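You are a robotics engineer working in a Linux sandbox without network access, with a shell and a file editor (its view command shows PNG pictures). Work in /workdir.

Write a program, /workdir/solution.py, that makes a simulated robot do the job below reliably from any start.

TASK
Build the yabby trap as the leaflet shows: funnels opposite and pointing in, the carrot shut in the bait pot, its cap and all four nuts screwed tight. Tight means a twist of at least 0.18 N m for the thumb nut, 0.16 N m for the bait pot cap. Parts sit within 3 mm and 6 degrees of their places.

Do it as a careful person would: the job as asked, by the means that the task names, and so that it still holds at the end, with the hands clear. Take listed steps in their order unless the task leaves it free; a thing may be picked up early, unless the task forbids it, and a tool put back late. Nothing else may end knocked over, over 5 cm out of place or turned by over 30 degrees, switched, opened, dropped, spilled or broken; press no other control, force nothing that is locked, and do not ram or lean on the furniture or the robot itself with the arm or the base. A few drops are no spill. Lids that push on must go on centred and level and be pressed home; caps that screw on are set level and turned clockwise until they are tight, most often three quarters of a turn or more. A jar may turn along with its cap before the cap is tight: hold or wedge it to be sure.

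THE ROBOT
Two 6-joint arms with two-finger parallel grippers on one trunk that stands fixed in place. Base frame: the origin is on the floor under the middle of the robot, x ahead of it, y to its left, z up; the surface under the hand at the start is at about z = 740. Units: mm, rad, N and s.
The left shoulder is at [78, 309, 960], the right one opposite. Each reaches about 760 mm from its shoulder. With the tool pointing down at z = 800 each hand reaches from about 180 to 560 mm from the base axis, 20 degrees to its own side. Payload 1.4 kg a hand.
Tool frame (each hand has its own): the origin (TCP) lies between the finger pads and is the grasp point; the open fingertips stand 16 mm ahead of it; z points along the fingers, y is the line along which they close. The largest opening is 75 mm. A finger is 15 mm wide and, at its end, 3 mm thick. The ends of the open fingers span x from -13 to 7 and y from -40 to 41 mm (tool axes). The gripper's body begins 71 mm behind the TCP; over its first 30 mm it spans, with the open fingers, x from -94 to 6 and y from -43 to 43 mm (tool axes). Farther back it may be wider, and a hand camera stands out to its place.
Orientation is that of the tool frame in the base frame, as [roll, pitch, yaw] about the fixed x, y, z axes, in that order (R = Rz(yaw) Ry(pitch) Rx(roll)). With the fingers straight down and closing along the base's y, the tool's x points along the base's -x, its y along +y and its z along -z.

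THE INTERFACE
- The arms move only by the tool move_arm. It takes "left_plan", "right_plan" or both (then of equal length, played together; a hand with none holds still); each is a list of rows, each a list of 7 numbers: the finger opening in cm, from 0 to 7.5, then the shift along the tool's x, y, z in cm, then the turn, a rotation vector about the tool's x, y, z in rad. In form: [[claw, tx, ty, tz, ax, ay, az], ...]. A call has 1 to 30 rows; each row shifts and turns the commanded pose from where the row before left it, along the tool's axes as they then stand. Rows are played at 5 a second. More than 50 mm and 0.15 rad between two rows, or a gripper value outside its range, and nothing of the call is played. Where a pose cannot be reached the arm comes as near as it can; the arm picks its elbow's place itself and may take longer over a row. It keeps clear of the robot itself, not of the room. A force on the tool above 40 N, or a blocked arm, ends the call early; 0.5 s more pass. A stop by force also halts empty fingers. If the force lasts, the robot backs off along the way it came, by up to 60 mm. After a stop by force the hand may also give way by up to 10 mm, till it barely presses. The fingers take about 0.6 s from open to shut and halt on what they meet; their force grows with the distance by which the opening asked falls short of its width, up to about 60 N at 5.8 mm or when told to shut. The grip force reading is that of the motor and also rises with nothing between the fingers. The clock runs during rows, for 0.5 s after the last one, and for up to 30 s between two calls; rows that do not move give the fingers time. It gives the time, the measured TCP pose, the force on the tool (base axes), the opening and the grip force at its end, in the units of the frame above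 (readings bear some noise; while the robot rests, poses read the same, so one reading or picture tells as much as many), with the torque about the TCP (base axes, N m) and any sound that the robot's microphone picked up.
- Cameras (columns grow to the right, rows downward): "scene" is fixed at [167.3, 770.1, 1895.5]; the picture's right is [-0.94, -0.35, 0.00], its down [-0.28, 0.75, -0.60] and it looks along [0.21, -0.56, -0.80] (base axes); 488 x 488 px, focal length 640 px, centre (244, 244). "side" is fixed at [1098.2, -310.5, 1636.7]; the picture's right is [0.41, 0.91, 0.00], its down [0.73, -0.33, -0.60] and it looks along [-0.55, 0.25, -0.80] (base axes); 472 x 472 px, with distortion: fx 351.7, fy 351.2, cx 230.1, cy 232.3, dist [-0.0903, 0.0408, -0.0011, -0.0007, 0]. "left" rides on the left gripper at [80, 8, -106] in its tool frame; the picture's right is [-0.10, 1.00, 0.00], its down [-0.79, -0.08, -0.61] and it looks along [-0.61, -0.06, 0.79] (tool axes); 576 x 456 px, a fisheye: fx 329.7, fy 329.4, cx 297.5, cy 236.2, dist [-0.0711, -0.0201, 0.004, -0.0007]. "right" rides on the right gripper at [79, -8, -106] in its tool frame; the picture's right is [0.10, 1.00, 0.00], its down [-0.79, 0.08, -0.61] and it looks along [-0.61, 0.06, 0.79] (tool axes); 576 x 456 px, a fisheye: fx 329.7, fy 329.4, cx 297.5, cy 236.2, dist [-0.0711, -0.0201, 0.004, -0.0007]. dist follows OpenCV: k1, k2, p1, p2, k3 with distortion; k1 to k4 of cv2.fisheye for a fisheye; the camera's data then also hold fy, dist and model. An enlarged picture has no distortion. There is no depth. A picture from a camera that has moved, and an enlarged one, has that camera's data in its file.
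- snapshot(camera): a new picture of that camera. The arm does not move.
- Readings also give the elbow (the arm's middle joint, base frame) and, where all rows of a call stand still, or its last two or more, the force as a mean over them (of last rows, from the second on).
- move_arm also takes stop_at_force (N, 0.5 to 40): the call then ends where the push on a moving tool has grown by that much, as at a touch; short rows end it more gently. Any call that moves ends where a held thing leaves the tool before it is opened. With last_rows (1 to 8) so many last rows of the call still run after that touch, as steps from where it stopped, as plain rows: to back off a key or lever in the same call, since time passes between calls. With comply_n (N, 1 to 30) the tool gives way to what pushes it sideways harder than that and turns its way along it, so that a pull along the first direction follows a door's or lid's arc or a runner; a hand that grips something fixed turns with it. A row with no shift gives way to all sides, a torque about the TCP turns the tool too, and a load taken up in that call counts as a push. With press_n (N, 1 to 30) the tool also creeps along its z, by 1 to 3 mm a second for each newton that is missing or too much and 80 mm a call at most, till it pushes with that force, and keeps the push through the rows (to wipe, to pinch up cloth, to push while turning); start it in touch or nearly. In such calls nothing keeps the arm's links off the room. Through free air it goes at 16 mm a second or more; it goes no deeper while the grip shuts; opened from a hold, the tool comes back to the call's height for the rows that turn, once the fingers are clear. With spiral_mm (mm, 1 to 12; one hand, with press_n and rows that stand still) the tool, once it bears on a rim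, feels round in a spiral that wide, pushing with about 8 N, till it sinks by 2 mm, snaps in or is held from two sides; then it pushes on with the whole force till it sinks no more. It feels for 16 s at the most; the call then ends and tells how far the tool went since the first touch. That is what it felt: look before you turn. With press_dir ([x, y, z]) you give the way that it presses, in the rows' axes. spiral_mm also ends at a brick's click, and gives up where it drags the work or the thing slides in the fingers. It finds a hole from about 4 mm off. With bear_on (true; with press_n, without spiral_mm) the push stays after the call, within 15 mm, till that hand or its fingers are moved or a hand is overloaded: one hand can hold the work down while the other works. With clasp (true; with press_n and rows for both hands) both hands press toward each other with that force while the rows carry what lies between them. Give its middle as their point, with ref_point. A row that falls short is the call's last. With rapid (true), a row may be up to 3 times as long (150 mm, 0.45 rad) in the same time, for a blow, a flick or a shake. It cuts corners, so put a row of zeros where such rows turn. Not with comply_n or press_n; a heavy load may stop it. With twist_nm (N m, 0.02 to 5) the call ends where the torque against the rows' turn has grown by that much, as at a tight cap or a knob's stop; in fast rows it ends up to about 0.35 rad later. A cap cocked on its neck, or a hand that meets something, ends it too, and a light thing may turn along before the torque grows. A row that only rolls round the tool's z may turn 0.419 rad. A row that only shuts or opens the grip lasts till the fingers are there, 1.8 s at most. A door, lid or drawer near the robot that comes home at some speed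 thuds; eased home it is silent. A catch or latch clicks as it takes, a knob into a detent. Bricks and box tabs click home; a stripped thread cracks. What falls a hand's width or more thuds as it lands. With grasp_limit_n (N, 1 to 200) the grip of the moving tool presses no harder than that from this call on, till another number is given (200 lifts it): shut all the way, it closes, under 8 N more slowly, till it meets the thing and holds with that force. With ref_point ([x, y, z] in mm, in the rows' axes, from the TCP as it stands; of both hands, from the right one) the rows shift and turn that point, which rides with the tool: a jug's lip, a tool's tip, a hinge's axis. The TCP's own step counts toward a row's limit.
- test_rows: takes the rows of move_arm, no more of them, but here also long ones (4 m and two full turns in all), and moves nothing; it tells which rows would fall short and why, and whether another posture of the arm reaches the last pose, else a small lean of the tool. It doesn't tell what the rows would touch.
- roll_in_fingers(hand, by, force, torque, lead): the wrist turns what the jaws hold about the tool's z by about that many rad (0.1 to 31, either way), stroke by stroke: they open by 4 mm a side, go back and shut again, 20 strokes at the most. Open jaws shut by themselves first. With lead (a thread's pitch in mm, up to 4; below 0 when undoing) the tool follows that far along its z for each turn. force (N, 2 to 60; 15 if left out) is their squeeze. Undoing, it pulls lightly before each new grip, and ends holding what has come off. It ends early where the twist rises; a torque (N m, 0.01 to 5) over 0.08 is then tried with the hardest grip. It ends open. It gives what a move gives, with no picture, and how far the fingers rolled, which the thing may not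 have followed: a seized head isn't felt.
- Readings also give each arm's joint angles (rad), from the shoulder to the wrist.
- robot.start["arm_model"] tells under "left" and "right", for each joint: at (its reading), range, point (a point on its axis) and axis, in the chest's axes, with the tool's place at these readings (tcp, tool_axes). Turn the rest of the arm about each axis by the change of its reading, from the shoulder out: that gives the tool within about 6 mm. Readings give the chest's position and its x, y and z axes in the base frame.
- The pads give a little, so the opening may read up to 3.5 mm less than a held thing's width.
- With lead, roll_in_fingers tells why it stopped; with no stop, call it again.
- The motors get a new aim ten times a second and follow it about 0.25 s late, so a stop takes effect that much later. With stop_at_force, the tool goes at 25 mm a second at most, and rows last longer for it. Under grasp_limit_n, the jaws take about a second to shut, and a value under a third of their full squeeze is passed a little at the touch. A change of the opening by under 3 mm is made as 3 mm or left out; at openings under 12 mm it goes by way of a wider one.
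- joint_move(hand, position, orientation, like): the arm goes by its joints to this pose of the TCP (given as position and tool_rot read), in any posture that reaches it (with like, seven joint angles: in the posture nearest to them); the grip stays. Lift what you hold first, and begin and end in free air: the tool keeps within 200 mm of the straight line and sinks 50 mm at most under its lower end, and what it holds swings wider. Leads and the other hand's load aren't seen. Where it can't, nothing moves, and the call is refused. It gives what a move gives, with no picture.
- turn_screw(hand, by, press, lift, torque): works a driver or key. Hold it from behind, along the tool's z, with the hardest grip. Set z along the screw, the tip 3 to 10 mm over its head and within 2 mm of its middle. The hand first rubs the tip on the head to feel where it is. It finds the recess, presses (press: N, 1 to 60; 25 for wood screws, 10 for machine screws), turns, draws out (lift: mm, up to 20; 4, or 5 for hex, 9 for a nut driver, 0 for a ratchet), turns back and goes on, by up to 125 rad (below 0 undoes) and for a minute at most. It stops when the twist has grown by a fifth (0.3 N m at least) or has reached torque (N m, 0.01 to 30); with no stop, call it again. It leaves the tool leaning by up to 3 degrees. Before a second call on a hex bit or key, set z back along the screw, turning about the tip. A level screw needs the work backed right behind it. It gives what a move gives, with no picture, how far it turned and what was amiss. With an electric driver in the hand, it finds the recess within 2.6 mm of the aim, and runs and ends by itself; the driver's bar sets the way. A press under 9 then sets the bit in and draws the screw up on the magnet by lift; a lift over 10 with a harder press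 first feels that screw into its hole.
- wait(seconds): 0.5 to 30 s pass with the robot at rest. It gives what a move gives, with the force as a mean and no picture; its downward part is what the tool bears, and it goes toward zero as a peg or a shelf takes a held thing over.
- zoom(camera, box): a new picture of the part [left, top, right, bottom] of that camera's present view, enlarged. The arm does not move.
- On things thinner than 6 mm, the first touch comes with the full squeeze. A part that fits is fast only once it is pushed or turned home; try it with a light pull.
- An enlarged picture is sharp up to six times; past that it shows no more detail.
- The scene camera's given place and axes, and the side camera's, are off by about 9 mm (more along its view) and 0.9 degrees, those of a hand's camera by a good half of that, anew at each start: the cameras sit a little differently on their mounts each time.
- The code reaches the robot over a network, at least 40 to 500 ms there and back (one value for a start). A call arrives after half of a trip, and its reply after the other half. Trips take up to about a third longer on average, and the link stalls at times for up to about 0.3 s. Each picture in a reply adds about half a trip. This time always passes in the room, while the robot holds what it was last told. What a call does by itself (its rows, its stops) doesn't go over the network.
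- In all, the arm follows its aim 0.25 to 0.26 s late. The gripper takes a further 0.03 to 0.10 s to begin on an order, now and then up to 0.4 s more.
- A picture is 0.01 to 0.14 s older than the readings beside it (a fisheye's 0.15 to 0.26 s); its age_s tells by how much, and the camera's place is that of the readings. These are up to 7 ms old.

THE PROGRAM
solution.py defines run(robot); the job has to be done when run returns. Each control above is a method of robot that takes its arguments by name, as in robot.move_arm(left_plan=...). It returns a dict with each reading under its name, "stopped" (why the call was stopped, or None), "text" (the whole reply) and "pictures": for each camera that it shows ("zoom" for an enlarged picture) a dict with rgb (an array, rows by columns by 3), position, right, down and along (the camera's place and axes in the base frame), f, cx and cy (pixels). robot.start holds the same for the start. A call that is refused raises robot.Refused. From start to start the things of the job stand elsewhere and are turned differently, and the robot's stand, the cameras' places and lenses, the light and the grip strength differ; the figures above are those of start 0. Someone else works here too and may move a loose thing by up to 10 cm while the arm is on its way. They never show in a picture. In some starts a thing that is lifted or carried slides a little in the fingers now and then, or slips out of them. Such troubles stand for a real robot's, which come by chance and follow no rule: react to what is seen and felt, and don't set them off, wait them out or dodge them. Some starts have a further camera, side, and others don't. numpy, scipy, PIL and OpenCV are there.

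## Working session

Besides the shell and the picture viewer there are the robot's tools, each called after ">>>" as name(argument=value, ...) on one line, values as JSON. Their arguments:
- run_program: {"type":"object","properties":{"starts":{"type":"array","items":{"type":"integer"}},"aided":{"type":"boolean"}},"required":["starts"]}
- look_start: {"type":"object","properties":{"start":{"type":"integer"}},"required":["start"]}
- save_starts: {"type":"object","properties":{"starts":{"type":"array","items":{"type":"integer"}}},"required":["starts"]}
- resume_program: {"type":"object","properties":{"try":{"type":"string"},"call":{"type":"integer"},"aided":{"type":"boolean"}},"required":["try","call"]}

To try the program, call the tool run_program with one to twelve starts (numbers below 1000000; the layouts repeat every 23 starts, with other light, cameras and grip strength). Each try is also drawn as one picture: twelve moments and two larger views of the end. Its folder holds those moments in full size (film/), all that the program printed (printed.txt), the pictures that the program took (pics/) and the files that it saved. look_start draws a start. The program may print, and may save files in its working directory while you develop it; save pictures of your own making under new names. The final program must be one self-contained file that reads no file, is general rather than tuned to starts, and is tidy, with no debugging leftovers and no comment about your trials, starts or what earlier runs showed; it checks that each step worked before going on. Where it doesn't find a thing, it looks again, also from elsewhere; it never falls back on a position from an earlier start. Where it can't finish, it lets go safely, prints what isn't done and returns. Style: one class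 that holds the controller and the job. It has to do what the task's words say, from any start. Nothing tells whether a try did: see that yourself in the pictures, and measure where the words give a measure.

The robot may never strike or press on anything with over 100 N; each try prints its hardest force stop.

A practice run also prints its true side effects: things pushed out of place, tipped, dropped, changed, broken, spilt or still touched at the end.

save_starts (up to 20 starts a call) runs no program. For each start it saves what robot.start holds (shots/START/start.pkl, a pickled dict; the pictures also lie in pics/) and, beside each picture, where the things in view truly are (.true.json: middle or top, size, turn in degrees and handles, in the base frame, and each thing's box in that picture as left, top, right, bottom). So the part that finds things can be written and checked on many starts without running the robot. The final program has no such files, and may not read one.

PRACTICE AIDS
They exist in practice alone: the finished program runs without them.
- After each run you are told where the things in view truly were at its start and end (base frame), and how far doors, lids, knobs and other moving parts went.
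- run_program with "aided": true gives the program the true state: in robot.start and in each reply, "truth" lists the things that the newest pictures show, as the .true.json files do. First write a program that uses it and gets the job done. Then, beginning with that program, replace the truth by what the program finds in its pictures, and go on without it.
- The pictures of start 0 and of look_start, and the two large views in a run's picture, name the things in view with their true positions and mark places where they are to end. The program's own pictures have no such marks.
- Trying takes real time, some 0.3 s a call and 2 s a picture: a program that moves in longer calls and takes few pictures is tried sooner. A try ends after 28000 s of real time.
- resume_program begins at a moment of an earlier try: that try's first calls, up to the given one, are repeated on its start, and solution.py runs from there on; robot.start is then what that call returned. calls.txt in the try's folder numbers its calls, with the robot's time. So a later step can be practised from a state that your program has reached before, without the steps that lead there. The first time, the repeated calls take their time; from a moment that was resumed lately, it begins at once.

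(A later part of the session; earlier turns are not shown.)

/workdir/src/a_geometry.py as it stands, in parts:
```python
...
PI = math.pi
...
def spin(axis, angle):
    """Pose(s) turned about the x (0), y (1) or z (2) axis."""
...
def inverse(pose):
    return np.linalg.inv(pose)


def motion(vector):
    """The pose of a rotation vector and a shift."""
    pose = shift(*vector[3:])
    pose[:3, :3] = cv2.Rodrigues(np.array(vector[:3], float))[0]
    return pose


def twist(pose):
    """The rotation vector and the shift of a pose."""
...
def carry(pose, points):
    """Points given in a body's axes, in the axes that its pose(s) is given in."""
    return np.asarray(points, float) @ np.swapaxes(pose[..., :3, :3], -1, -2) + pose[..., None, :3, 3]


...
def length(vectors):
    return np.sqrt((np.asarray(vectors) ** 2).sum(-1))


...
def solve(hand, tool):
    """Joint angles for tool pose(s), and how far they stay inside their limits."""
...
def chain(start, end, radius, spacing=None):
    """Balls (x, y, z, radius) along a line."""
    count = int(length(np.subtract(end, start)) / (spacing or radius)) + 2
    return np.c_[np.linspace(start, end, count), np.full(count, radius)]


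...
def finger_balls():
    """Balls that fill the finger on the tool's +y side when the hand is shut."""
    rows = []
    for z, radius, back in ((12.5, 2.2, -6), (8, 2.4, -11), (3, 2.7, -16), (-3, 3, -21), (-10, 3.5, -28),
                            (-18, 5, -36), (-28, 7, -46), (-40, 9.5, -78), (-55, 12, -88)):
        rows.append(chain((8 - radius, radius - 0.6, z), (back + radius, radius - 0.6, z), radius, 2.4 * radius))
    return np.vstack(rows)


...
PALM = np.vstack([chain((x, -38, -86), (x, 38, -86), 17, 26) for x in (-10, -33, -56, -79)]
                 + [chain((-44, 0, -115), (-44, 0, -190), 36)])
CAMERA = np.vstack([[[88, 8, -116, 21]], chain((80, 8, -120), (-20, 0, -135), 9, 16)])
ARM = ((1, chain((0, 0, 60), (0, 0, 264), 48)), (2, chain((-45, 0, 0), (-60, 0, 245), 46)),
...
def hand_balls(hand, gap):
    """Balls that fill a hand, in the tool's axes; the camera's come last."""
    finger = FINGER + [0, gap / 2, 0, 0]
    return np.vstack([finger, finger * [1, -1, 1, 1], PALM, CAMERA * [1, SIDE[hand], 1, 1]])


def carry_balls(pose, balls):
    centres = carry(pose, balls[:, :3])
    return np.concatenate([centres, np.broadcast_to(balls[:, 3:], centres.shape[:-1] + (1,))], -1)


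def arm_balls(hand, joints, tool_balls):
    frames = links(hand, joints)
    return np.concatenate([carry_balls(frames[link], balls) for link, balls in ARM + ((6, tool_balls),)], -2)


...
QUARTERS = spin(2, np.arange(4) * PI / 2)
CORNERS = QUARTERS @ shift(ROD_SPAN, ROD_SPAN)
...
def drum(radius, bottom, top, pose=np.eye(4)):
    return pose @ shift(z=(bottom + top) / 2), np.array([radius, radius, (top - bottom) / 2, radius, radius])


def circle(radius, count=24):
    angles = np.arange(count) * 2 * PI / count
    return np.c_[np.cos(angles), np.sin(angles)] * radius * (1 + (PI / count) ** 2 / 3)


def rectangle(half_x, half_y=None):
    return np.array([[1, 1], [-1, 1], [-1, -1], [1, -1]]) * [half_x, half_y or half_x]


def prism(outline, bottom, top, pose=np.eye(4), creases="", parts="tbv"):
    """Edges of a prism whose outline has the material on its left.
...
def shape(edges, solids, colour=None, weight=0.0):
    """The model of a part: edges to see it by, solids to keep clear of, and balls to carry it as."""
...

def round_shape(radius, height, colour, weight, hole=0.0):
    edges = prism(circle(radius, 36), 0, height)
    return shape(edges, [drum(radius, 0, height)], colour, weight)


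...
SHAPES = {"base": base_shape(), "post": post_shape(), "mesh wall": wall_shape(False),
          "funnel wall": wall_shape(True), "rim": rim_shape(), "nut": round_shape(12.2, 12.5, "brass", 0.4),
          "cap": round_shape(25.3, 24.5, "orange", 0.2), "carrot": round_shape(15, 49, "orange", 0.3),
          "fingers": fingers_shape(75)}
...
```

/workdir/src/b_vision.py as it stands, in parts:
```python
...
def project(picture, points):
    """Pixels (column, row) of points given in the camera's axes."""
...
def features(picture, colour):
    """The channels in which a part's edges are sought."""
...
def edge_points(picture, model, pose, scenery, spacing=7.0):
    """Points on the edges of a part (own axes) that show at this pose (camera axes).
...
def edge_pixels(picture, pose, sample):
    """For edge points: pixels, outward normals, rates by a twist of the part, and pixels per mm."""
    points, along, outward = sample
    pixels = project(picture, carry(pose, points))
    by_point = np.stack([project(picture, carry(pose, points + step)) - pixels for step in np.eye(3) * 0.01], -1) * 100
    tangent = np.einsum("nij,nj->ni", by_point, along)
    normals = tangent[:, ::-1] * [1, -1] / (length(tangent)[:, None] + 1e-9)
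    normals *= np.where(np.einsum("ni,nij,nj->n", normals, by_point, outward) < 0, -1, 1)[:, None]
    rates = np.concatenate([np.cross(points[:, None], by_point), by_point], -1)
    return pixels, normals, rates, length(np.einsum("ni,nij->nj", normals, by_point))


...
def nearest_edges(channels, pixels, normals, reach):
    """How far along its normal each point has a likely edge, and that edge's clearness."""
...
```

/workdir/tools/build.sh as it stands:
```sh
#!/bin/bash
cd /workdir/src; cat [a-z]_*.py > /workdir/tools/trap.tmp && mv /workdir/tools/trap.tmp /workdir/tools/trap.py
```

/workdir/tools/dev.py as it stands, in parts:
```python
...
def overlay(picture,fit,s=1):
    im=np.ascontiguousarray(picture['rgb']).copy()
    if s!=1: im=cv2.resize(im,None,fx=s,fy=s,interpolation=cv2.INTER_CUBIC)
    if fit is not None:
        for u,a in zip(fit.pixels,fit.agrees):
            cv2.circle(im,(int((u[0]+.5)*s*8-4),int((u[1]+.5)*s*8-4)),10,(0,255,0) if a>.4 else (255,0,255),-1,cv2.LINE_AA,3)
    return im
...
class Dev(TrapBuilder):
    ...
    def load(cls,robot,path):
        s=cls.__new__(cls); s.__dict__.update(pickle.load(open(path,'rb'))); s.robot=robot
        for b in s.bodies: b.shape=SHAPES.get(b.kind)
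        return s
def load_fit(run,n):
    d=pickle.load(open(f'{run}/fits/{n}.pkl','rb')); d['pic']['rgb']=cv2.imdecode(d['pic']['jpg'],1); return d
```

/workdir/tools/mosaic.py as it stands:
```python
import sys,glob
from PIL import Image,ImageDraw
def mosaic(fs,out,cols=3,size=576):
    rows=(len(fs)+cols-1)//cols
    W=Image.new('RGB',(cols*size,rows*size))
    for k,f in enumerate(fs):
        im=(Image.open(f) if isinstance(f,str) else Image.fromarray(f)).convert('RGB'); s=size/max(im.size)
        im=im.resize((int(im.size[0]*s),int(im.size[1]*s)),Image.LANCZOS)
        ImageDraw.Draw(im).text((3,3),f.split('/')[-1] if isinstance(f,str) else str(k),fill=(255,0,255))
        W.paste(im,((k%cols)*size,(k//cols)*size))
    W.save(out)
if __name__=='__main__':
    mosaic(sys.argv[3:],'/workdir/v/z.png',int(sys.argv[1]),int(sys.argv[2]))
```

```bash
cd /workdir; head -95 runs/009_start19/printed.txt | cut -c1-150 | grep -v "^travel"; cat > tools/vf.py <<'E'
from dev import *
from mosaic import mosaic
run=sys.argv[1]; ims=[]
for n in sys.argv[4:]:
    d=load_fit(run,n); im=overlay(d['pic'],d['fit'],1); cv2.putText(im,n+' '+d['kind']+(' %.2f'%d['fit'].match if d['fit'] else ''),(20,20),0,.6,(0,0,255),2); ims.append(im)
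mosaic(ims,'/workdir/v/z.png',int(sys.argv[2]),int(sys.argv[3]))
E
python3 tools/vf.py runs/009_start19 4 450 3 5 6 8 19 20 23 24 27 31 32 33 35 37 42 44
```

```text
['base', 'post', 'mesh wall', 'post', 'mesh wall', 'post', 'funnel wall', 'post', 'funnel wall', 'carrot', 'rim', 'nut', 'nut', 'nut', 'nut', 'cap']
  fit 1 pic None left fingers OK match 0.84 n 103 surprise 1.9 move [ 0.22 -0.18  0.37  5.16 -2.66 -5.44] (0.21s)
  fit 2 pic None right fingers OK match 0.87 n 106 surprise 2.4 move [ 0.24 -0.35  0.16  6.01 -5.08 -7.26] (0.18s)
  fit 3 pic 2 left base OK match 0.82 n 343 surprise 1.0 move [-0.73 -0.37 -1.18  2.33 -2.28 -6.58] (0.25s)
  fit 4 pic 3 left fingers OK match 0.75 n 104 surprise 0.3 move [0.02 0.02 0.05 0.01 0.04 0.03] (0.01s)
  fit 5 pic 6 left base OK match 0.83 n 384 surprise 2.7 move [ 0.21 -0.41 -0.06 -0.99  0.54  4.25] (0.23s)
  fit 6 pic 8 left base OK match 0.83 n 284 surprise 1.6 move [-0.38 -0.34  0.22  1.49 -1.77 -1.51] (0.17s)
  fit 7 pic 9 left fingers OK match 0.82 n 104 surprise 1.0 move [ 0.1  -0.04  0.07 -0.03  0.02 -0.01] (0.01s)
  fit 8 pic 12 left base OK match 0.71 n 426 surprise 1.5 move [-0.23 -0.18  0.07  1.08 -0.7  -1.94] (0.19s)
  fit 9 pic 14 left base OK match 0.78 n 383 surprise 1.8 move [ 0.38  0.02  0.33 -0.7   1.41  1.26] (0.22s)
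  fit 10 pic 15 left fingers OK match 0.86 n 104 surprise 0.7 move [ 0.04 -0.03  0.03 -0.03  0.01 -0.06] (0.01s)
left off [ 0.02 -7.73 -7.06  1.26  0.47  9.58] flex [0.   0.74 1.24 7.83 3.73 0.  ] tool [ 2.3  -2.48 -0.32  0.66 -0.04 -0.57] mount [ 3.42  9.52 -3.8
right off [0. 0. 0. 0. 0. 0.] flex [0.  0.5 1.6 6.  4.  0. ] tool [0. 0. 0. 0. 0. 0.] mount [5.49 5.36 0.76 3.79 1.34 9.7 ]
  fit 11 pic 18 right base OK match 0.87 n 324 surprise 1.9 move [-0.63  0.43 -0.05  2.76 -8.27 -2.36] (0.23s)
  fit 12 pic 19 right fingers OK match 0.89 n 106 surprise 0.4 move [ 0.04 -0.02  0.08 -0.    0.03 -0.05] (0.01s)
  fit 13 pic 21 right base OK match 0.78 n 502 surprise 4.0 move [ 0.36  0.4  -0.66 -0.69 -1.02 -2.77] (0.22s)
  fit 14 pic 24 right base OK match 0.77 n 433 surprise 2.3 move [-0.23  0.07  0.32 -0.62 -2.31  3.01] (0.23s)
  fit 15 pic 25 right fingers OK match 0.87 n 106 surprise 0.6 move [-0.01 -0.04  0.   -0.01  0.01 -0.07] (0.01s)
  fit 16 pic 28 right base OK match 0.82 n 380 surprise 1.2 move [ 0.01 -0.17 -0.19  0.33  1.42 -0.51] (0.16s)
  fit 17 pic 31 right base OK match 0.85 n 311 surprise 2.8 move [-0.5   0.1  -0.19 -0.1  -3.2   3.17] (0.20s)
  fit 18 pic 32 right fingers OK match 0.81 n 106 surprise 0.3 move [ 0.01 -0.02  0.02 -0.01 -0.01 -0.02] (0.01s)
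left off [  4.11 -12.97  -1.24  -0.7    0.8    2.97] flex [0.   0.87 1.32 7.89 4.04 0.  ] tool [ 4.4  -2.26 -0.2   0.79  0.23 -0.78] mount [ 3.37  8.5
right off [-14.53  -4.14  -1.93  16.52   2.07  -3.25] flex [0.   1.14 1.62 6.68 2.71 0.  ] tool [-2.93 -2.03 -0.14 -0.23  0.1  -1.83] mount [ 5.86  9.
  fit 19 pic 35 right nut OK match 0.74 n 41 surprise 3.1 move [ 0.12  0.24 -0.09 -5.45  2.74  1.26] (0.05s)
  fit 20 pic 37 right nut OK match 0.41 n 37 surprise 2.0 move [-0.03  0.29 -0.18 -2.04 -1.36 -1.32] (0.03s)
  fit 21 pic 40 right nut OK match 0.66 n 37 surprise 3.0 move [-0.1   0.15 -0.43 -1.33 -3.75 -0.91] (0.04s)
  fit 22 pic 43 right nut OK match 0.69 n 39 surprise 2.0 move [ 0.19  0.06  0.27  0.11  2.66 -0.19] (0.06s)
  fit 23 pic 45 right cap OK match 0.82 n 72 surprise 4.2 move [-0.71  0.67 -0.34 -1.99 -7.66 -5.92] (0.05s)
  fit 24 pic 48 right cap OK match 0.84 n 77 surprise 2.0 move [-0.35  0.51  0.1  -3.64 -1.77 -2.98] (0.05s)
  fit 25 pic 51 right cap OK match 0.81 n 81 surprise 1.9 move [-0.07  0.28  0.06 -3.09  0.28 -0.35] (0.08s)
  fit 26 pic 53 right cap OK match 0.79 n 76 surprise 1.3 move [-0.15  0.06 -0.19  0.75 -2.15 -0.62] (0.04s)
  fit 27 pic 55 right carrot OK match 0.48 n 54 surprise 3.5 move [-0.14 -0.3  -0.28  7.16 -0.69 -0.58] (0.05s)
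  fit 28 pic 57 right carrot OK match 0.53 n 72 surprise 2.0 move [-0.4   0.07  0.13 -1.67 -3.66 -1.15] (0.05s)
  fit 29 pic 60 right carrot OK match 0.76 n 75 surprise 3.7 move [-0.16 -0.24 -0.4   5.36  1.05 -1.32] (0.05s)
  fit 30 pic 62 right carrot OK match 0.75 n 73 surprise 5.8 move [-0.33 -0.14  0.12 -0.5   3.39 -2.61] (0.07s)
  fit 31 pic 64 right rim OK match 0.61 n 210 surprise 3.3 move [-0.28  0.41 -1.04 -5.6  -5.24 -2.52] (0.06s)
  fit 32 pic 66 right rim OK match 0.69 n 179 surprise 4.3 move [-0.58  0.37 -0.28 -1.02 -6.78 -6.35] (0.04s)
  fit 33 pic 68 right rim OK match 0.74 n 196 surprise 5.7 move [-0.17 -0.31 -0.35 -3.47 -0.17  1.66] (0.04s)
  fit 34 pic 70 right rim OK match 0.80 n 217 surprise 2.5 move [-0.29  0.21 -0.35  0.06 -4.12 -2.71] (0.04s)
  fit 35 pic 73 left post OK match 0.67 n 178 surprise 4.3 move [ 0.01  0.67 -0.74 -2.51 -4.37 -1.79] (0.25s)
  fit 36 pic 76 left post OK match 0.77 n 231 surprise 2.4 move [-0.09  0.56 -0.08 -2.26 -0.04 -0.67] (0.23s)
  fit 37 pic 78 left post OK match 0.70 n 122 surprise 2.9 move [ 0.01  0.22 -0.09  0.32 -0.82 -1.92] (0.23s)
  fit 38 pic 80 left post OK match 0.58 n 199 surprise 3.5 move [-0.18  0.58  0.05 -2.66 -1.07 -2.52] (0.25s)
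  fit 39 pic 82 left mesh wall OK match 0.74 n 131 surprise 2.9 move [-2.44  0.22 -0.09 -0.12 -4.25 -3.07] (0.07s)
  fit 40 pic 84 left mesh wall OK match 0.90 n 60 surprise 1.9 move [ 0.14  0.46  0.08 -1.49  1.58 -4.25] (0.05s)
  fit 41 pic 87 left mesh wall OK match 0.71 n 159 surprise 2.7 move [ 0.63  0.09 -0.44 -2.29  0.33  0.2 ] (0.06s)
  fit 42 pic 89 left funnel wall OK match 0.85 n 58 surprise 1.9 move [-1.24  0.17  0.41  0.66  2.34 -1.97] (0.07s)
  fit 43 pic 92 left funnel wall OK match 0.74 n 57 surprise 2.8 move [ 0.64  0.53 -0.4  -2.44 -3.28 -3.68] (0.09s)
  fit 44 pic 94 left funnel wall OK match 0.67 n 101 surprise 2.1 move [-1.57  0.2  -0.08 -1.09 -2.9  -2.18] (0.06s)
  fit 45 pic 96 left funnel wall OK match 0.68 n 109 surprise 2.1 move [-2.1   0.17  0.26 -1.4   0.29 -3.06] (0.07s)
  fit 46 pic 98 left funnel wall OK match 0.61 n 98 surprise 1.9 move [-0.21  0.28 -0.16 -1.1  -3.15 -2.42] (0.04s)
  fit 47 pic 101 left funnel wall OK match 0.94 n 71 surprise 1.7 move [ 0.28  0.24 -0.29 -1.35  0.19 -1.19] (0.04s)
left off [ -2.51 -18.19   6.7   -5.35  -4.86   5.17] flex [0.   0.7  0.72 9.41 5.33 0.  ] tool [ 4.04 -1.12 -0.23  0.7  -0.   -2.  ] mount [ 3.71  8.8
right off [-8.95  8.13 -7.04  7.89 -2.07 -6.23] flex [0.   0.15 1.7  5.42 0.91 0.  ] tool [-3.35 -3.02 -0.05 -1.14 -0.36 -3.5 ] mount [ 5.52  9.27 -0.
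True
3
```

View /workdir/v/z.png

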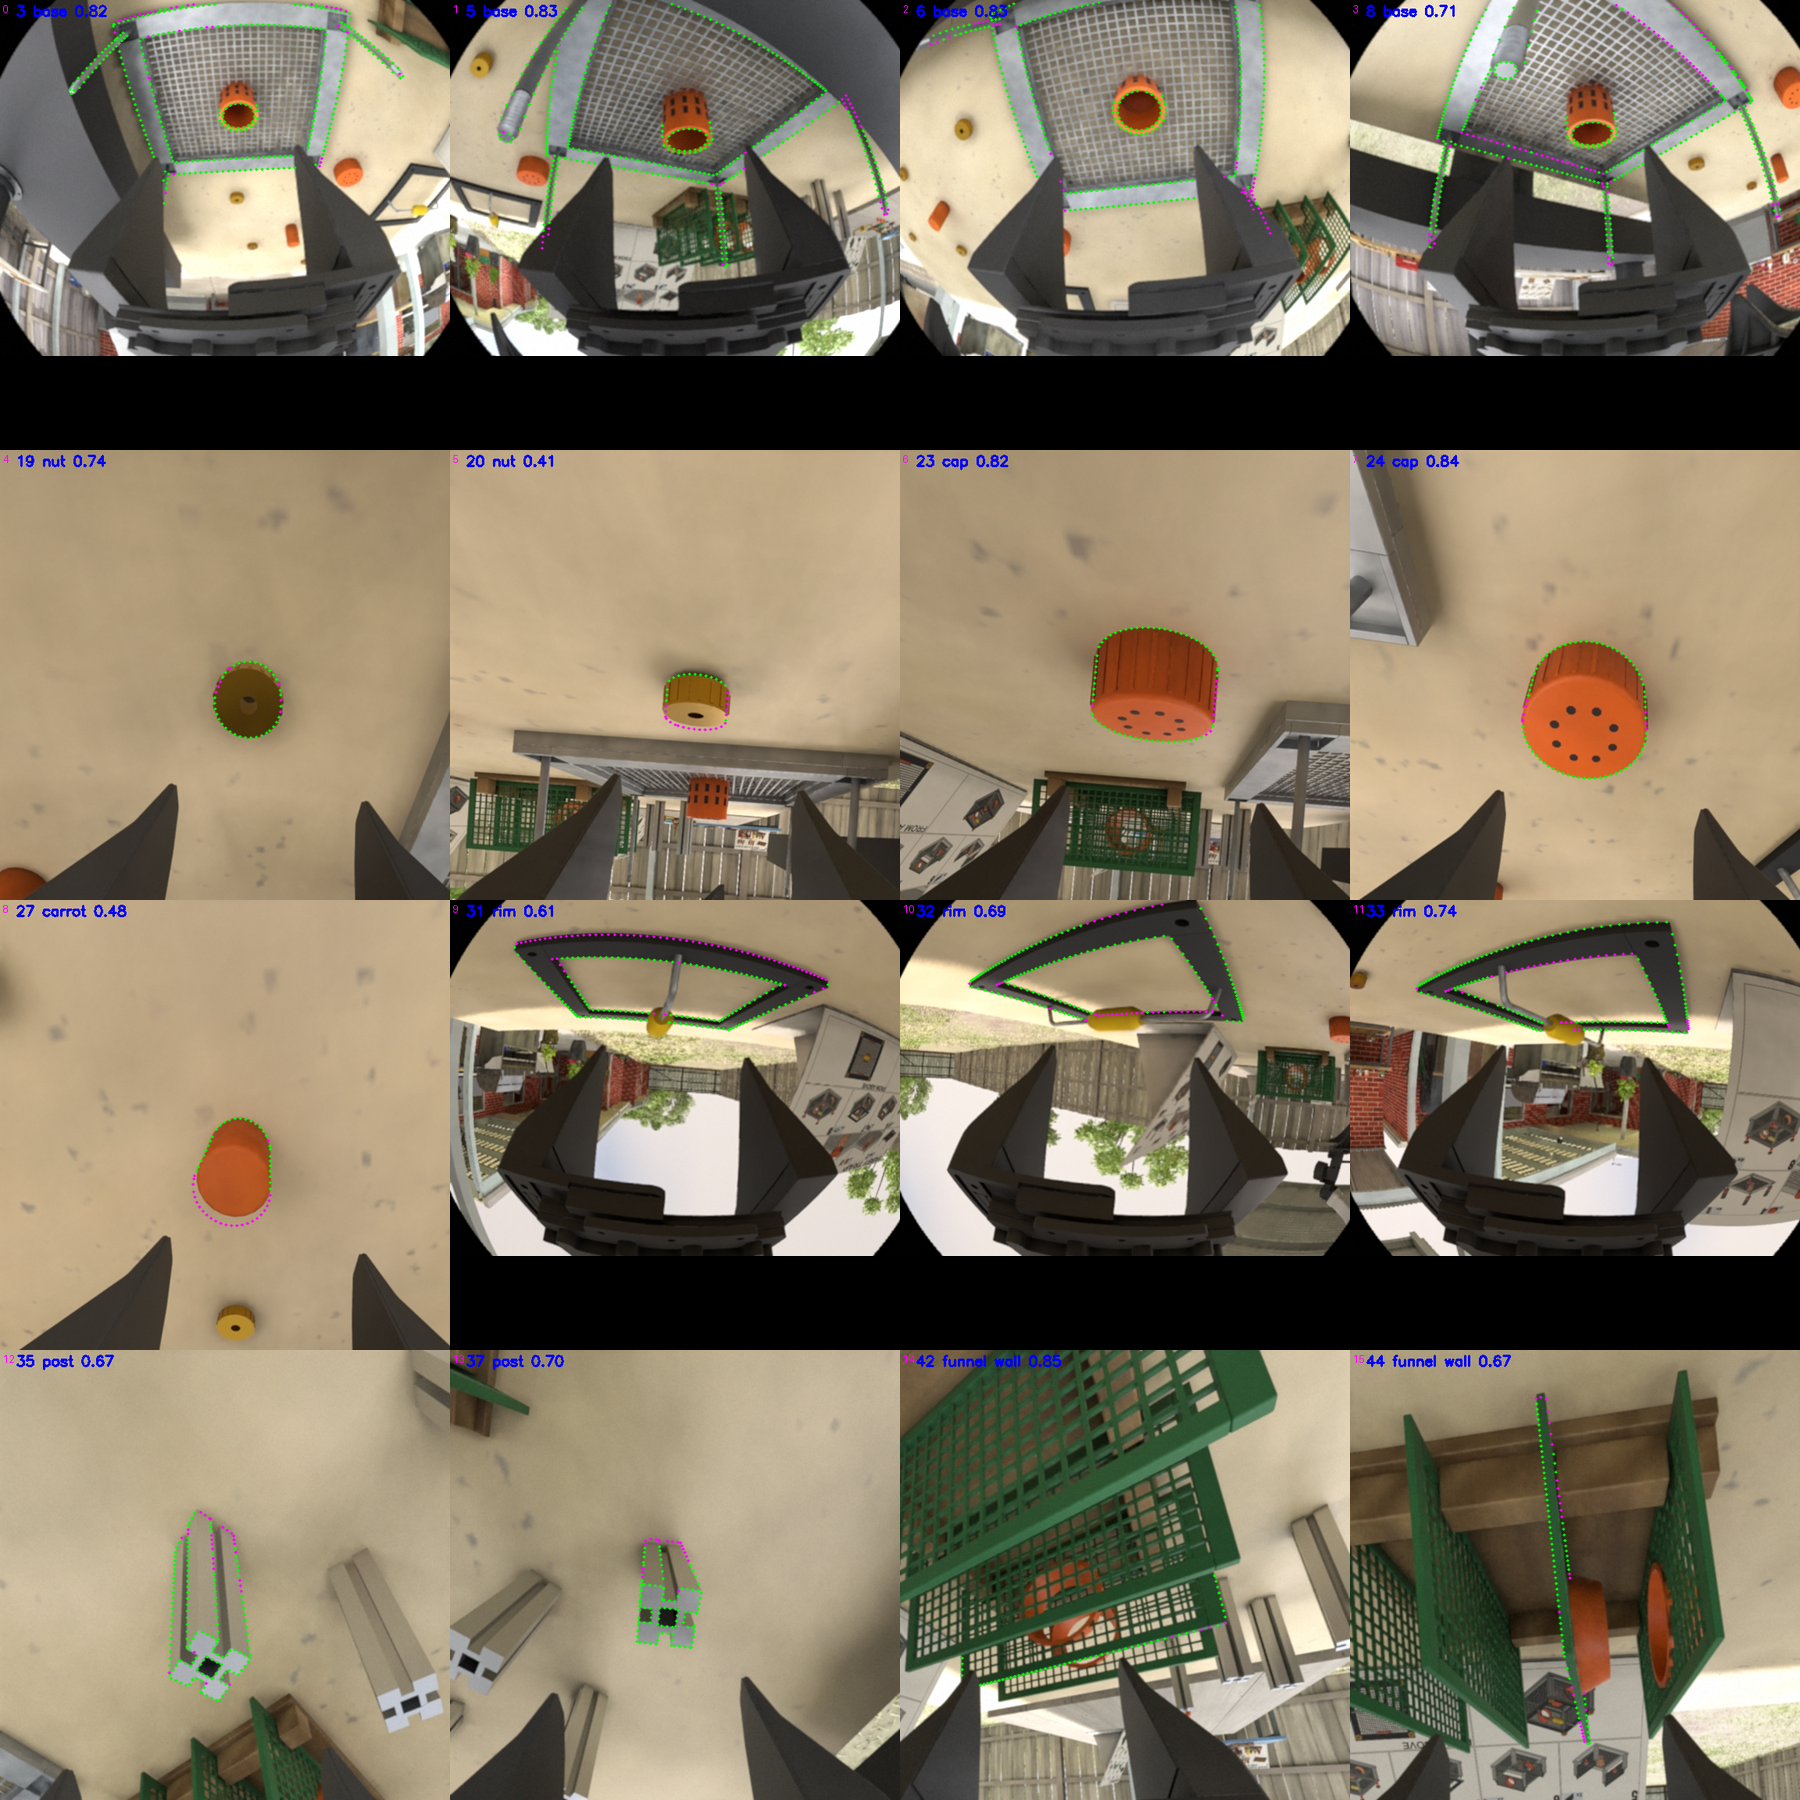

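```bash
cd /workdir; cat > tools/v1.py <<'E'
from dev import *
from mosaic import mosaic
run='/workdir/runs/009_start19'; ims=[]
for n in (21,22,25,26,28,29,30,34,36,43,45,46):
    d=load_fit(run,n); im=d['pic']['rgb']; px=d['fit'].pixels; c=(px.min(0)+px.max(0))/2; s=np.ptp(px,axis=0).max()*.6+5
    M=np.array([[225/s,0,225-c[0]*225/s],[0,225/s,225-c[1]*225/s]]); ims.append(cv2.warpAffine(im,M,(450,450),flags=cv2.INTER_CUBIC))
mosaic(ims,'/workdir/v/z.png',4,450)
L=pickle.load(open(run+'/hand.pkl','rb')); ims=[]
for l in L:
    p=l['pic']; im=p['rgb'].copy(); im=(255*(im/255.)**.6).astype(np.uint8); B=carry_balls(inverse(l['cam']),arm_balls('left',l['q'],hand_balls('left',75)))
    for b in B:
        if b[2]>20: u=project(p,b[:3]); cv2.circle(im,(int(u[0]),int(u[1])),int(b[3]*p['f']/length(b[:3])),(0,255,0),1)
    ims.append(im)
mosaic(ims,'/workdir/v/z1.png',3,600)
E
cd tools; python3 v1.py
```

```text
(no output)
```

View /workdir/v/z.png

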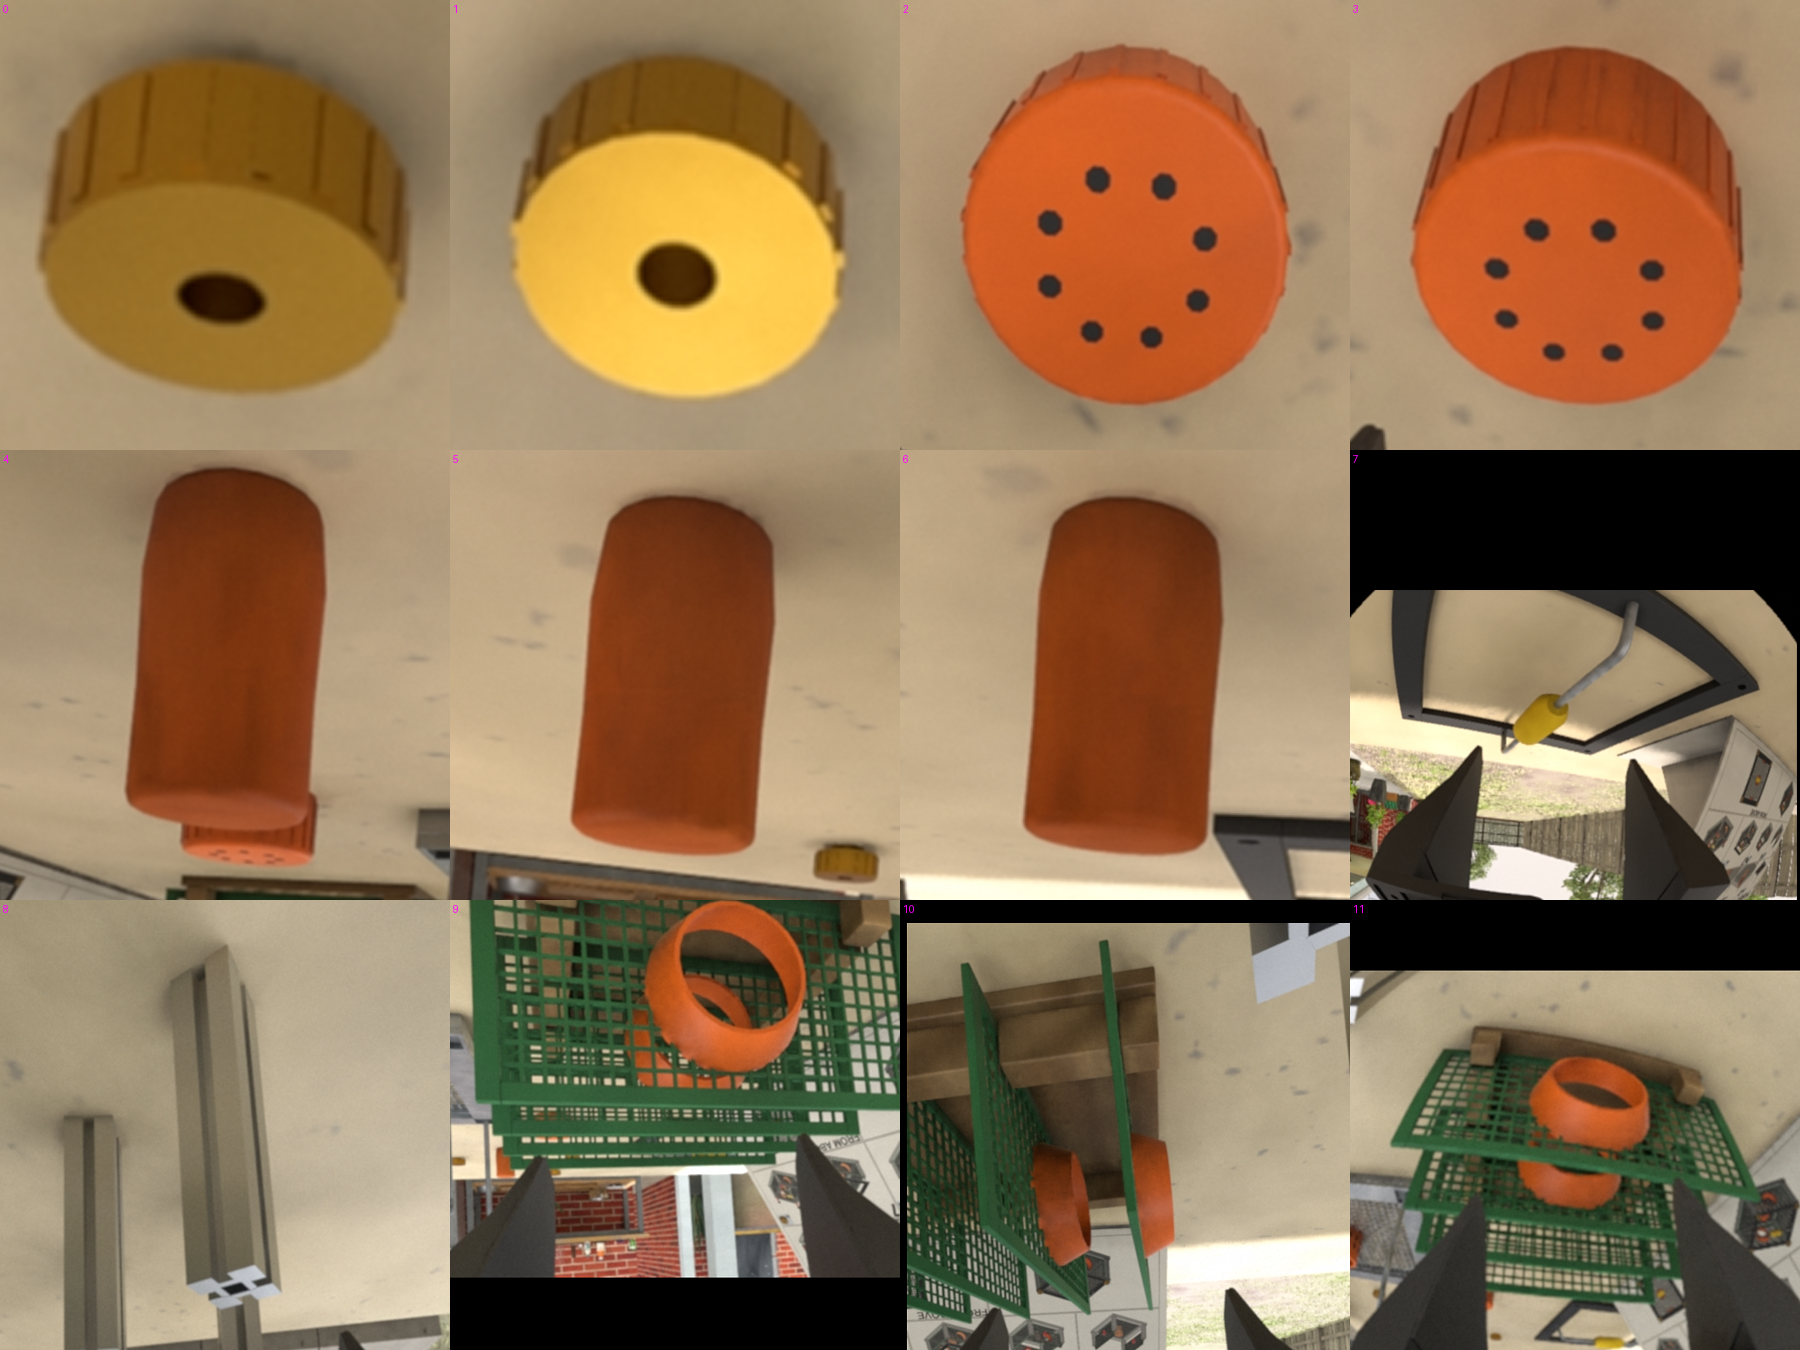

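View /workdir/v/z1.png

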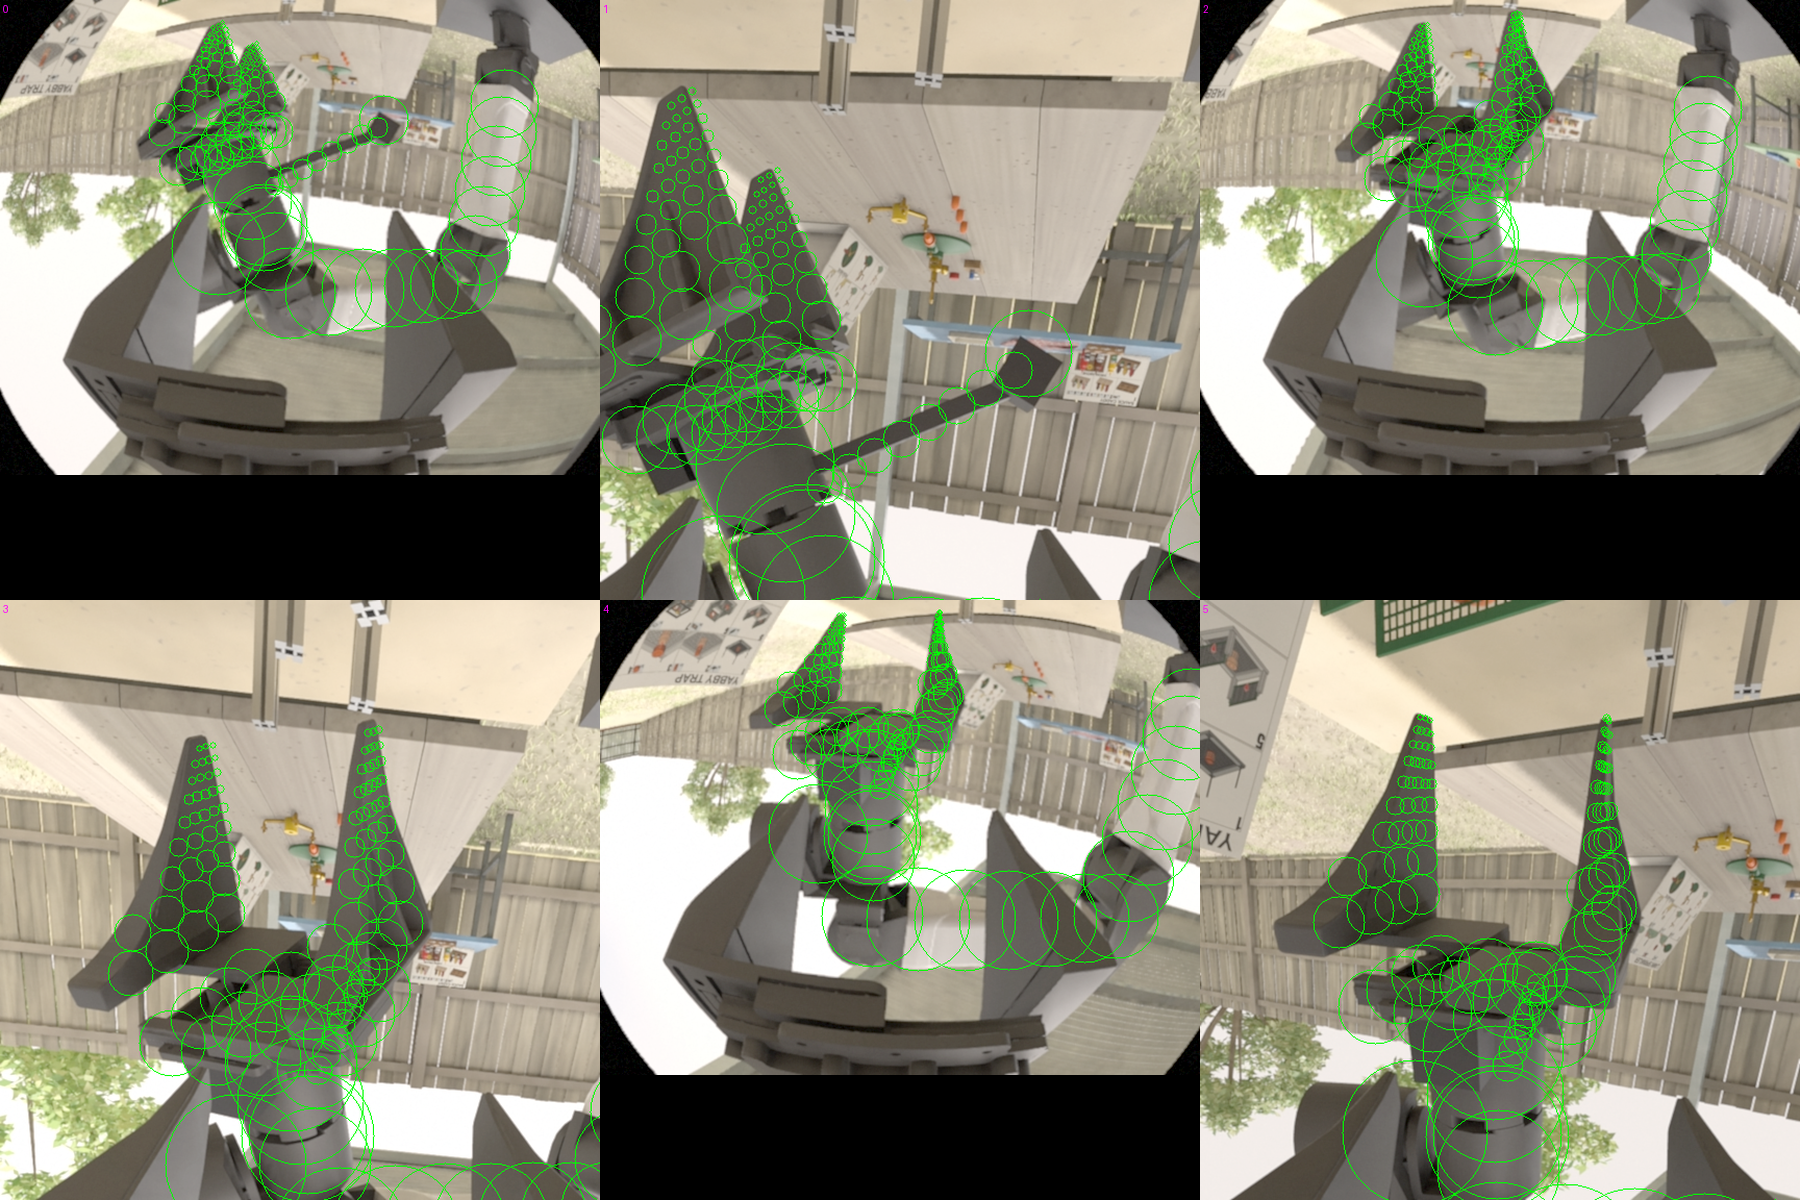

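```bash
cd /workdir/src; python3 - <<'E'
import re
s=open('a_geometry.py').read()
s=s.replace('''((12.5, 2.2, -6), (8, 2.4, -11), (3, 2.7, -16), (-3, 3, -21), (-10, 3.5, -28),
                            (-18, 5, -36), (-28, 7, -46), (-40, 9.5, -78), (-55, 12, -88))''','''((12.5, 2.2, -8), (8, 2.5, -13), (3, 2.9, -18), (-3, 3.3, -24), (-10, 4, -31),
                            (-18, 5.5, -40), (-28, 8, -53), (-40, 11, -76), (-54, 13, -104))''')
s=s.replace('''CAMERA = np.vstack([[[88, 8, -116, 21]], chain((80, 8, -120), (-20, 0, -135), 9, 16)])''','''CAMERA = np.vstack([chain((x, 0, z), (x, 16, z), 8, 17) for x, z in ((88, -108), (95, -117), (86, -124))]
                   + [chain((76, 8, -120), (-10, 0, -133), 8, 16)])''')
s=s.replace("chain((-44, 0, -115), (-44, 0, -190), 36)","chain((-44, 0, -115), (-44, 0, -190), 34)")
s=s.replace('''def round_shape(radius, height, colour, weight, hole=0.0):
    edges = prism(circle(radius, 36), 0, height)
    return shape(edges, [drum(radius, 0, height)], colour, weight)
''','''def lathe(profile, pose=np.eye(4), count=36):
    """Outline edges of a convex body turned from (radius, height) pairs that rise."""
    profile = np.array([(0, profile[0][1]), *profile, (0, profile[-1][1])], float)
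    slope = np.diff(profile, axis=0)
    normals = np.c_[slope[:, 1], np.zeros(len(slope)), -slope[:, 0]] / length(slope)[:, None]
    corners = np.c_[profile[:, 0] * (1 + (PI / count) ** 2 / 3), np.zeros(len(profile)), profile[:, 1]]
    edges, none = [], np.zeros(3)
    for k in range(count):
        before, here, middle, there = pose @ spin(2, (k + np.array([-0.5, 0, 0.5, 1])) * 2 * PI / count)
        points, faces = carry(here, corners), normals @ middle[:3, :3].T
        for i in range(1, len(profile) - 1):
            edges.append([points[i], carry(there, corners)[i], faces[i - 1], faces[i], none])
            if i < len(profile) - 2:
                edges.append([points[i], points[i + 1], before[:3, :3] @ normals[i], faces[i], none])
    return edges


def round_shape(profile, colour, weight):
    radius, height = np.max(profile, 0)
    return shape(lathe(profile), [drum(radius, 0, height)], colour, weight)
''')
s=s.replace('''"nut": round_shape(12.2, 12.5, "brass", 0.4),
          "cap": round_shape(25.3, 24.5, "orange", 0.2), "carrot": round_shape(15, 49, "orange", 0.3),''','''"nut": round_shape(((12.2, 0), (12.2, 12.5)), "brass", 0.4),
          "cap": round_shape(((25.3, 0), (25.3, 23), (24, 24.5)), "orange", 0.2),
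          "carrot": round_shape(((14, 0), (15, 14), (13.5, 48), (12.5, 49)), "orange", 0.3),''')
open('a_geometry.py','w').write(s)
E
../tools/build.sh; cd ../tools; cat > bun.py <<'E'
from dev import *
import glob
from mosaic import mosaic
run='/workdir/runs/009_start19'
def post_e(g):
    face=[(11,-g['sw'],0),(g['sd'],-g['sw'],0),(g['sd'],g['sw'],0),(11,g['sw'],0),(11,11,0)]
    o=carry(QUARTERS,face).reshape(-1,3)[:,:2]
    return prism(o,0,g['h'],creases='tb')+prism(rectangle(g['b'])[::-1],0,g['h'],creases='tb',parts='tb')
def base_e(g):
    e=(prism(rectangle(g['o']),0,g['h'],creases='t')+prism(rectangle(g['i'])[::-1],6,g['h'],creases='t',parts='t')+prism(circle(g['pr']),22,g['pz'],parts='tv')+prism(circle(g['pi'])[::-1],6,g['pz'],creases='t',parts='t'))
    for c in CORNERS: e+=prism(circle(g['rr'],12),22,g['tip']-1,c,parts='v')+prism(circle(g['tr'],8),0,g['tip'],c,creases='t',parts='t')
    return e
wall_e=lambda g:prism(rectangle(g['l'],g['t']),0,g['h'])
G={'nut':(dict(r=12.2,h=12.3),lambda g:lathe(((g['r'],0),(g['r'],g['h'])))),
   'cap':(dict(r=25.3,h=24.5,b=1.3),lambda g:lathe(((g['r'],0),(g['r'],g['h']-g['b']),(g['r']-g['b'],g['h'])))),
   'carrot':(dict(r0=13.5,r1=14.5,z1=14,r2=13.3,h=48.5),lambda g:lathe(((g['r0'],0),(g['r1'],g['z1']),(g['r2'],g['h']-1),(g['r2']-1,g['h'])))),
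   'post':(dict(sw=2.8,sd=6.3,b=3.5,h=112),post_e),'base':(dict(o=127,h=16,i=100,pr=21.6,pz=46.2,pi=17.6,rr=3,tip=142,tr=2),base_e),
   'wall':(dict(l=105,t=2,h=105),wall_e),'rim':(dict(o=125,i=99,t=6),lambda g:prism(rectangle(g['o']),0,g['t'])+prism(rectangle(g['i'])[::-1],0,g['t']))}
def samples(p,edges,pose,scen,model,spacing=6):
    m=SimpleNamespace(edges=edges,solids=model.solids); P,A,O=edge_points(p,m,pose,scen,spacing)
    a,b=edges[:,0],edges[:,1]; d=b-a; t=np.clip(((P[:,None]-a)*d).sum(2)/(d*d).sum(1),0,1); e=length(a+t[...,None]*d-P[:,None]).argmin(1)
    return (P,A,O),e,t[np.arange(len(P)),e]
V=[]; objs={}
for n in range(1,48):
    d=load_fit(run,n)
    if d['kind']=='fingers': continue
    k=d['kind']; key=(k,)+((round(d['world'][1,3]/54),) if 'wall' in k else ()); objs.setdefault(key,d['world'])
    V.append(dict(n=n,p=d['pic'],kind='wall' if 'wall' in k else k,model=SHAPES[k],obj=key,rel=d['fit'].pose,scen=d['scenery'],h=d['pic']['camera'],q=d['q'],way=d['way'],mount=d['mount']))
def system(v,reach):
    g,f=G[v['kind']]; E=np.array(f(g),float); smp,e,t=samples(v['p'],E,v['rel'],v['scen'],v['model'])
    px,nm,rates,sc=edge_pixels(v['p'],v['rel'],smp); off,cl=nearest_edges(features(v['p'],v['model'].colour),px,nm,reach)
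    A=np.einsum('ni,nij->nj',nm,rates); B=[]
    for k in g:
        E2=np.array(f({**g,k:g[k]+.01}),float)-E; dp=(E2[e,0]*(1-t[:,None])+E2[e,1]*t[:,None])/.01; B.append((A[:,3:]*dp).sum(1))
    noise=np.hypot(max(.18*reach,.5),.12*sc); w=cl/noise**2/(1+(off/noise/2)**2)**2*min(1,(60/len(off))**.5)
    v['fit']=SimpleNamespace(pixels=px,agrees=cl*np.exp(-(off/noise)**2/4))
    return A,np.array(B).T,off,w
if __name__=='__main__':
  from scipy.optimize import least_squares
  TR={('base',):(301,7,3),('nut',):(302,-204,0),('cap',):(497,-134,0),('carrot',):(428,-336,0),('rim',):(767,-253,-5),('post',):(354,334,-70)}
  for it,reach in enumerate((10,10,8,8,6,5,4,4,3,3,3,3)):
    for kind,(g,f) in G.items():
        W=[v for v in V if v['kind']==kind]; H=np.eye(len(g))/.6**2; b=np.zeros(len(g)); st=[]
        for v in W:
            if it==0: v['rel0']=v['rel']
            A,B,d,w=system(v,reach); pr=np.diag(np.array([.006]*3+[2.]*3)**-2.); aw=twist(inverse(v['rel0'])@v['rel'])
            C=np.linalg.inv(A.T@(w[:,None]*A)+pr); M=A.T@(w[:,None]*B); c=A.T@(w*d)-pr@aw
            H+=B.T@(w[:,None]*B)-M.T@C@M; b+=B.T@(w*d)-M.T@C@c; st.append((C,M,c)); v['info']=A.T@(w[:,None]*A)
        dg=np.linalg.solve(H,b)
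        for k,x in zip(g,dg): g[k]+=x
        for v,(C,M,c) in zip(W,st): v['rel']=v['rel']@motion(C@(c-M@dg))
        if it==11: print(kind,{k:round(float(x),2) for k,x in g.items()},np.sqrt(np.diag(np.linalg.inv(H))),np.array([v['fit'].agrees.mean() for v in W]))
  pickle.dump([{k:x for k,x in v.items() if k not in('p','scen','model')} for v in V],open('../v/bun.pkl','wb'))
E
time python3 bun.py
```

```text
nut {'r': 13.23, 'h': 9.47} [0.1  0.16] [0.83 0.77 0.91 0.86]
cap {'r': 25.93, 'h': 24.05, 'b': 1.54} [0.15 0.26 0.25] [0.92 0.85 0.88 0.87]
carrot {'r0': 13.39, 'r1': 14.86, 'z1': 10.11, 'r2': 14.78, 'h': 48.98} [0.12 0.08 0.41 0.08 0.25] [0.97 0.78 0.96 0.96]
post {'sw': 2.47, 'sd': 6.09, 'b': 3.38, 'h': 111.31} [0.03 0.6  0.6  0.34] [0.74 0.87 0.8  0.55]
base {'o': 126.78, 'h': 16.06, 'i': 99.89, 'pr': 21.46, 'pz': 46.31, 'pi': 17.43, 'rr': 2.88, 'tip': 141.95, 'tr': 2.03} [0.05 0.19 0.04 0.06 0.2  0.06 0.02 0.23 0.05] [0.82 0.86 0.84 0.72 0.78 0.87 0.79 0.77 0.82 0.87]
wall {'l': 105.02, 't': 1.53, 'h': 105.05} [0.28 0.1  0.3 ] [0.95 0.9  0.71 0.84 0.73 0.9  0.95 0.63 0.95]
rim {'o': 124.88, 'i': 98.72, 't': 7.12} [0.33 0.27 0.11] [0.83 0.78 0.83 0.84]
real	0m12.111s
user	0m11.675s
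sys	0m0.193s
```

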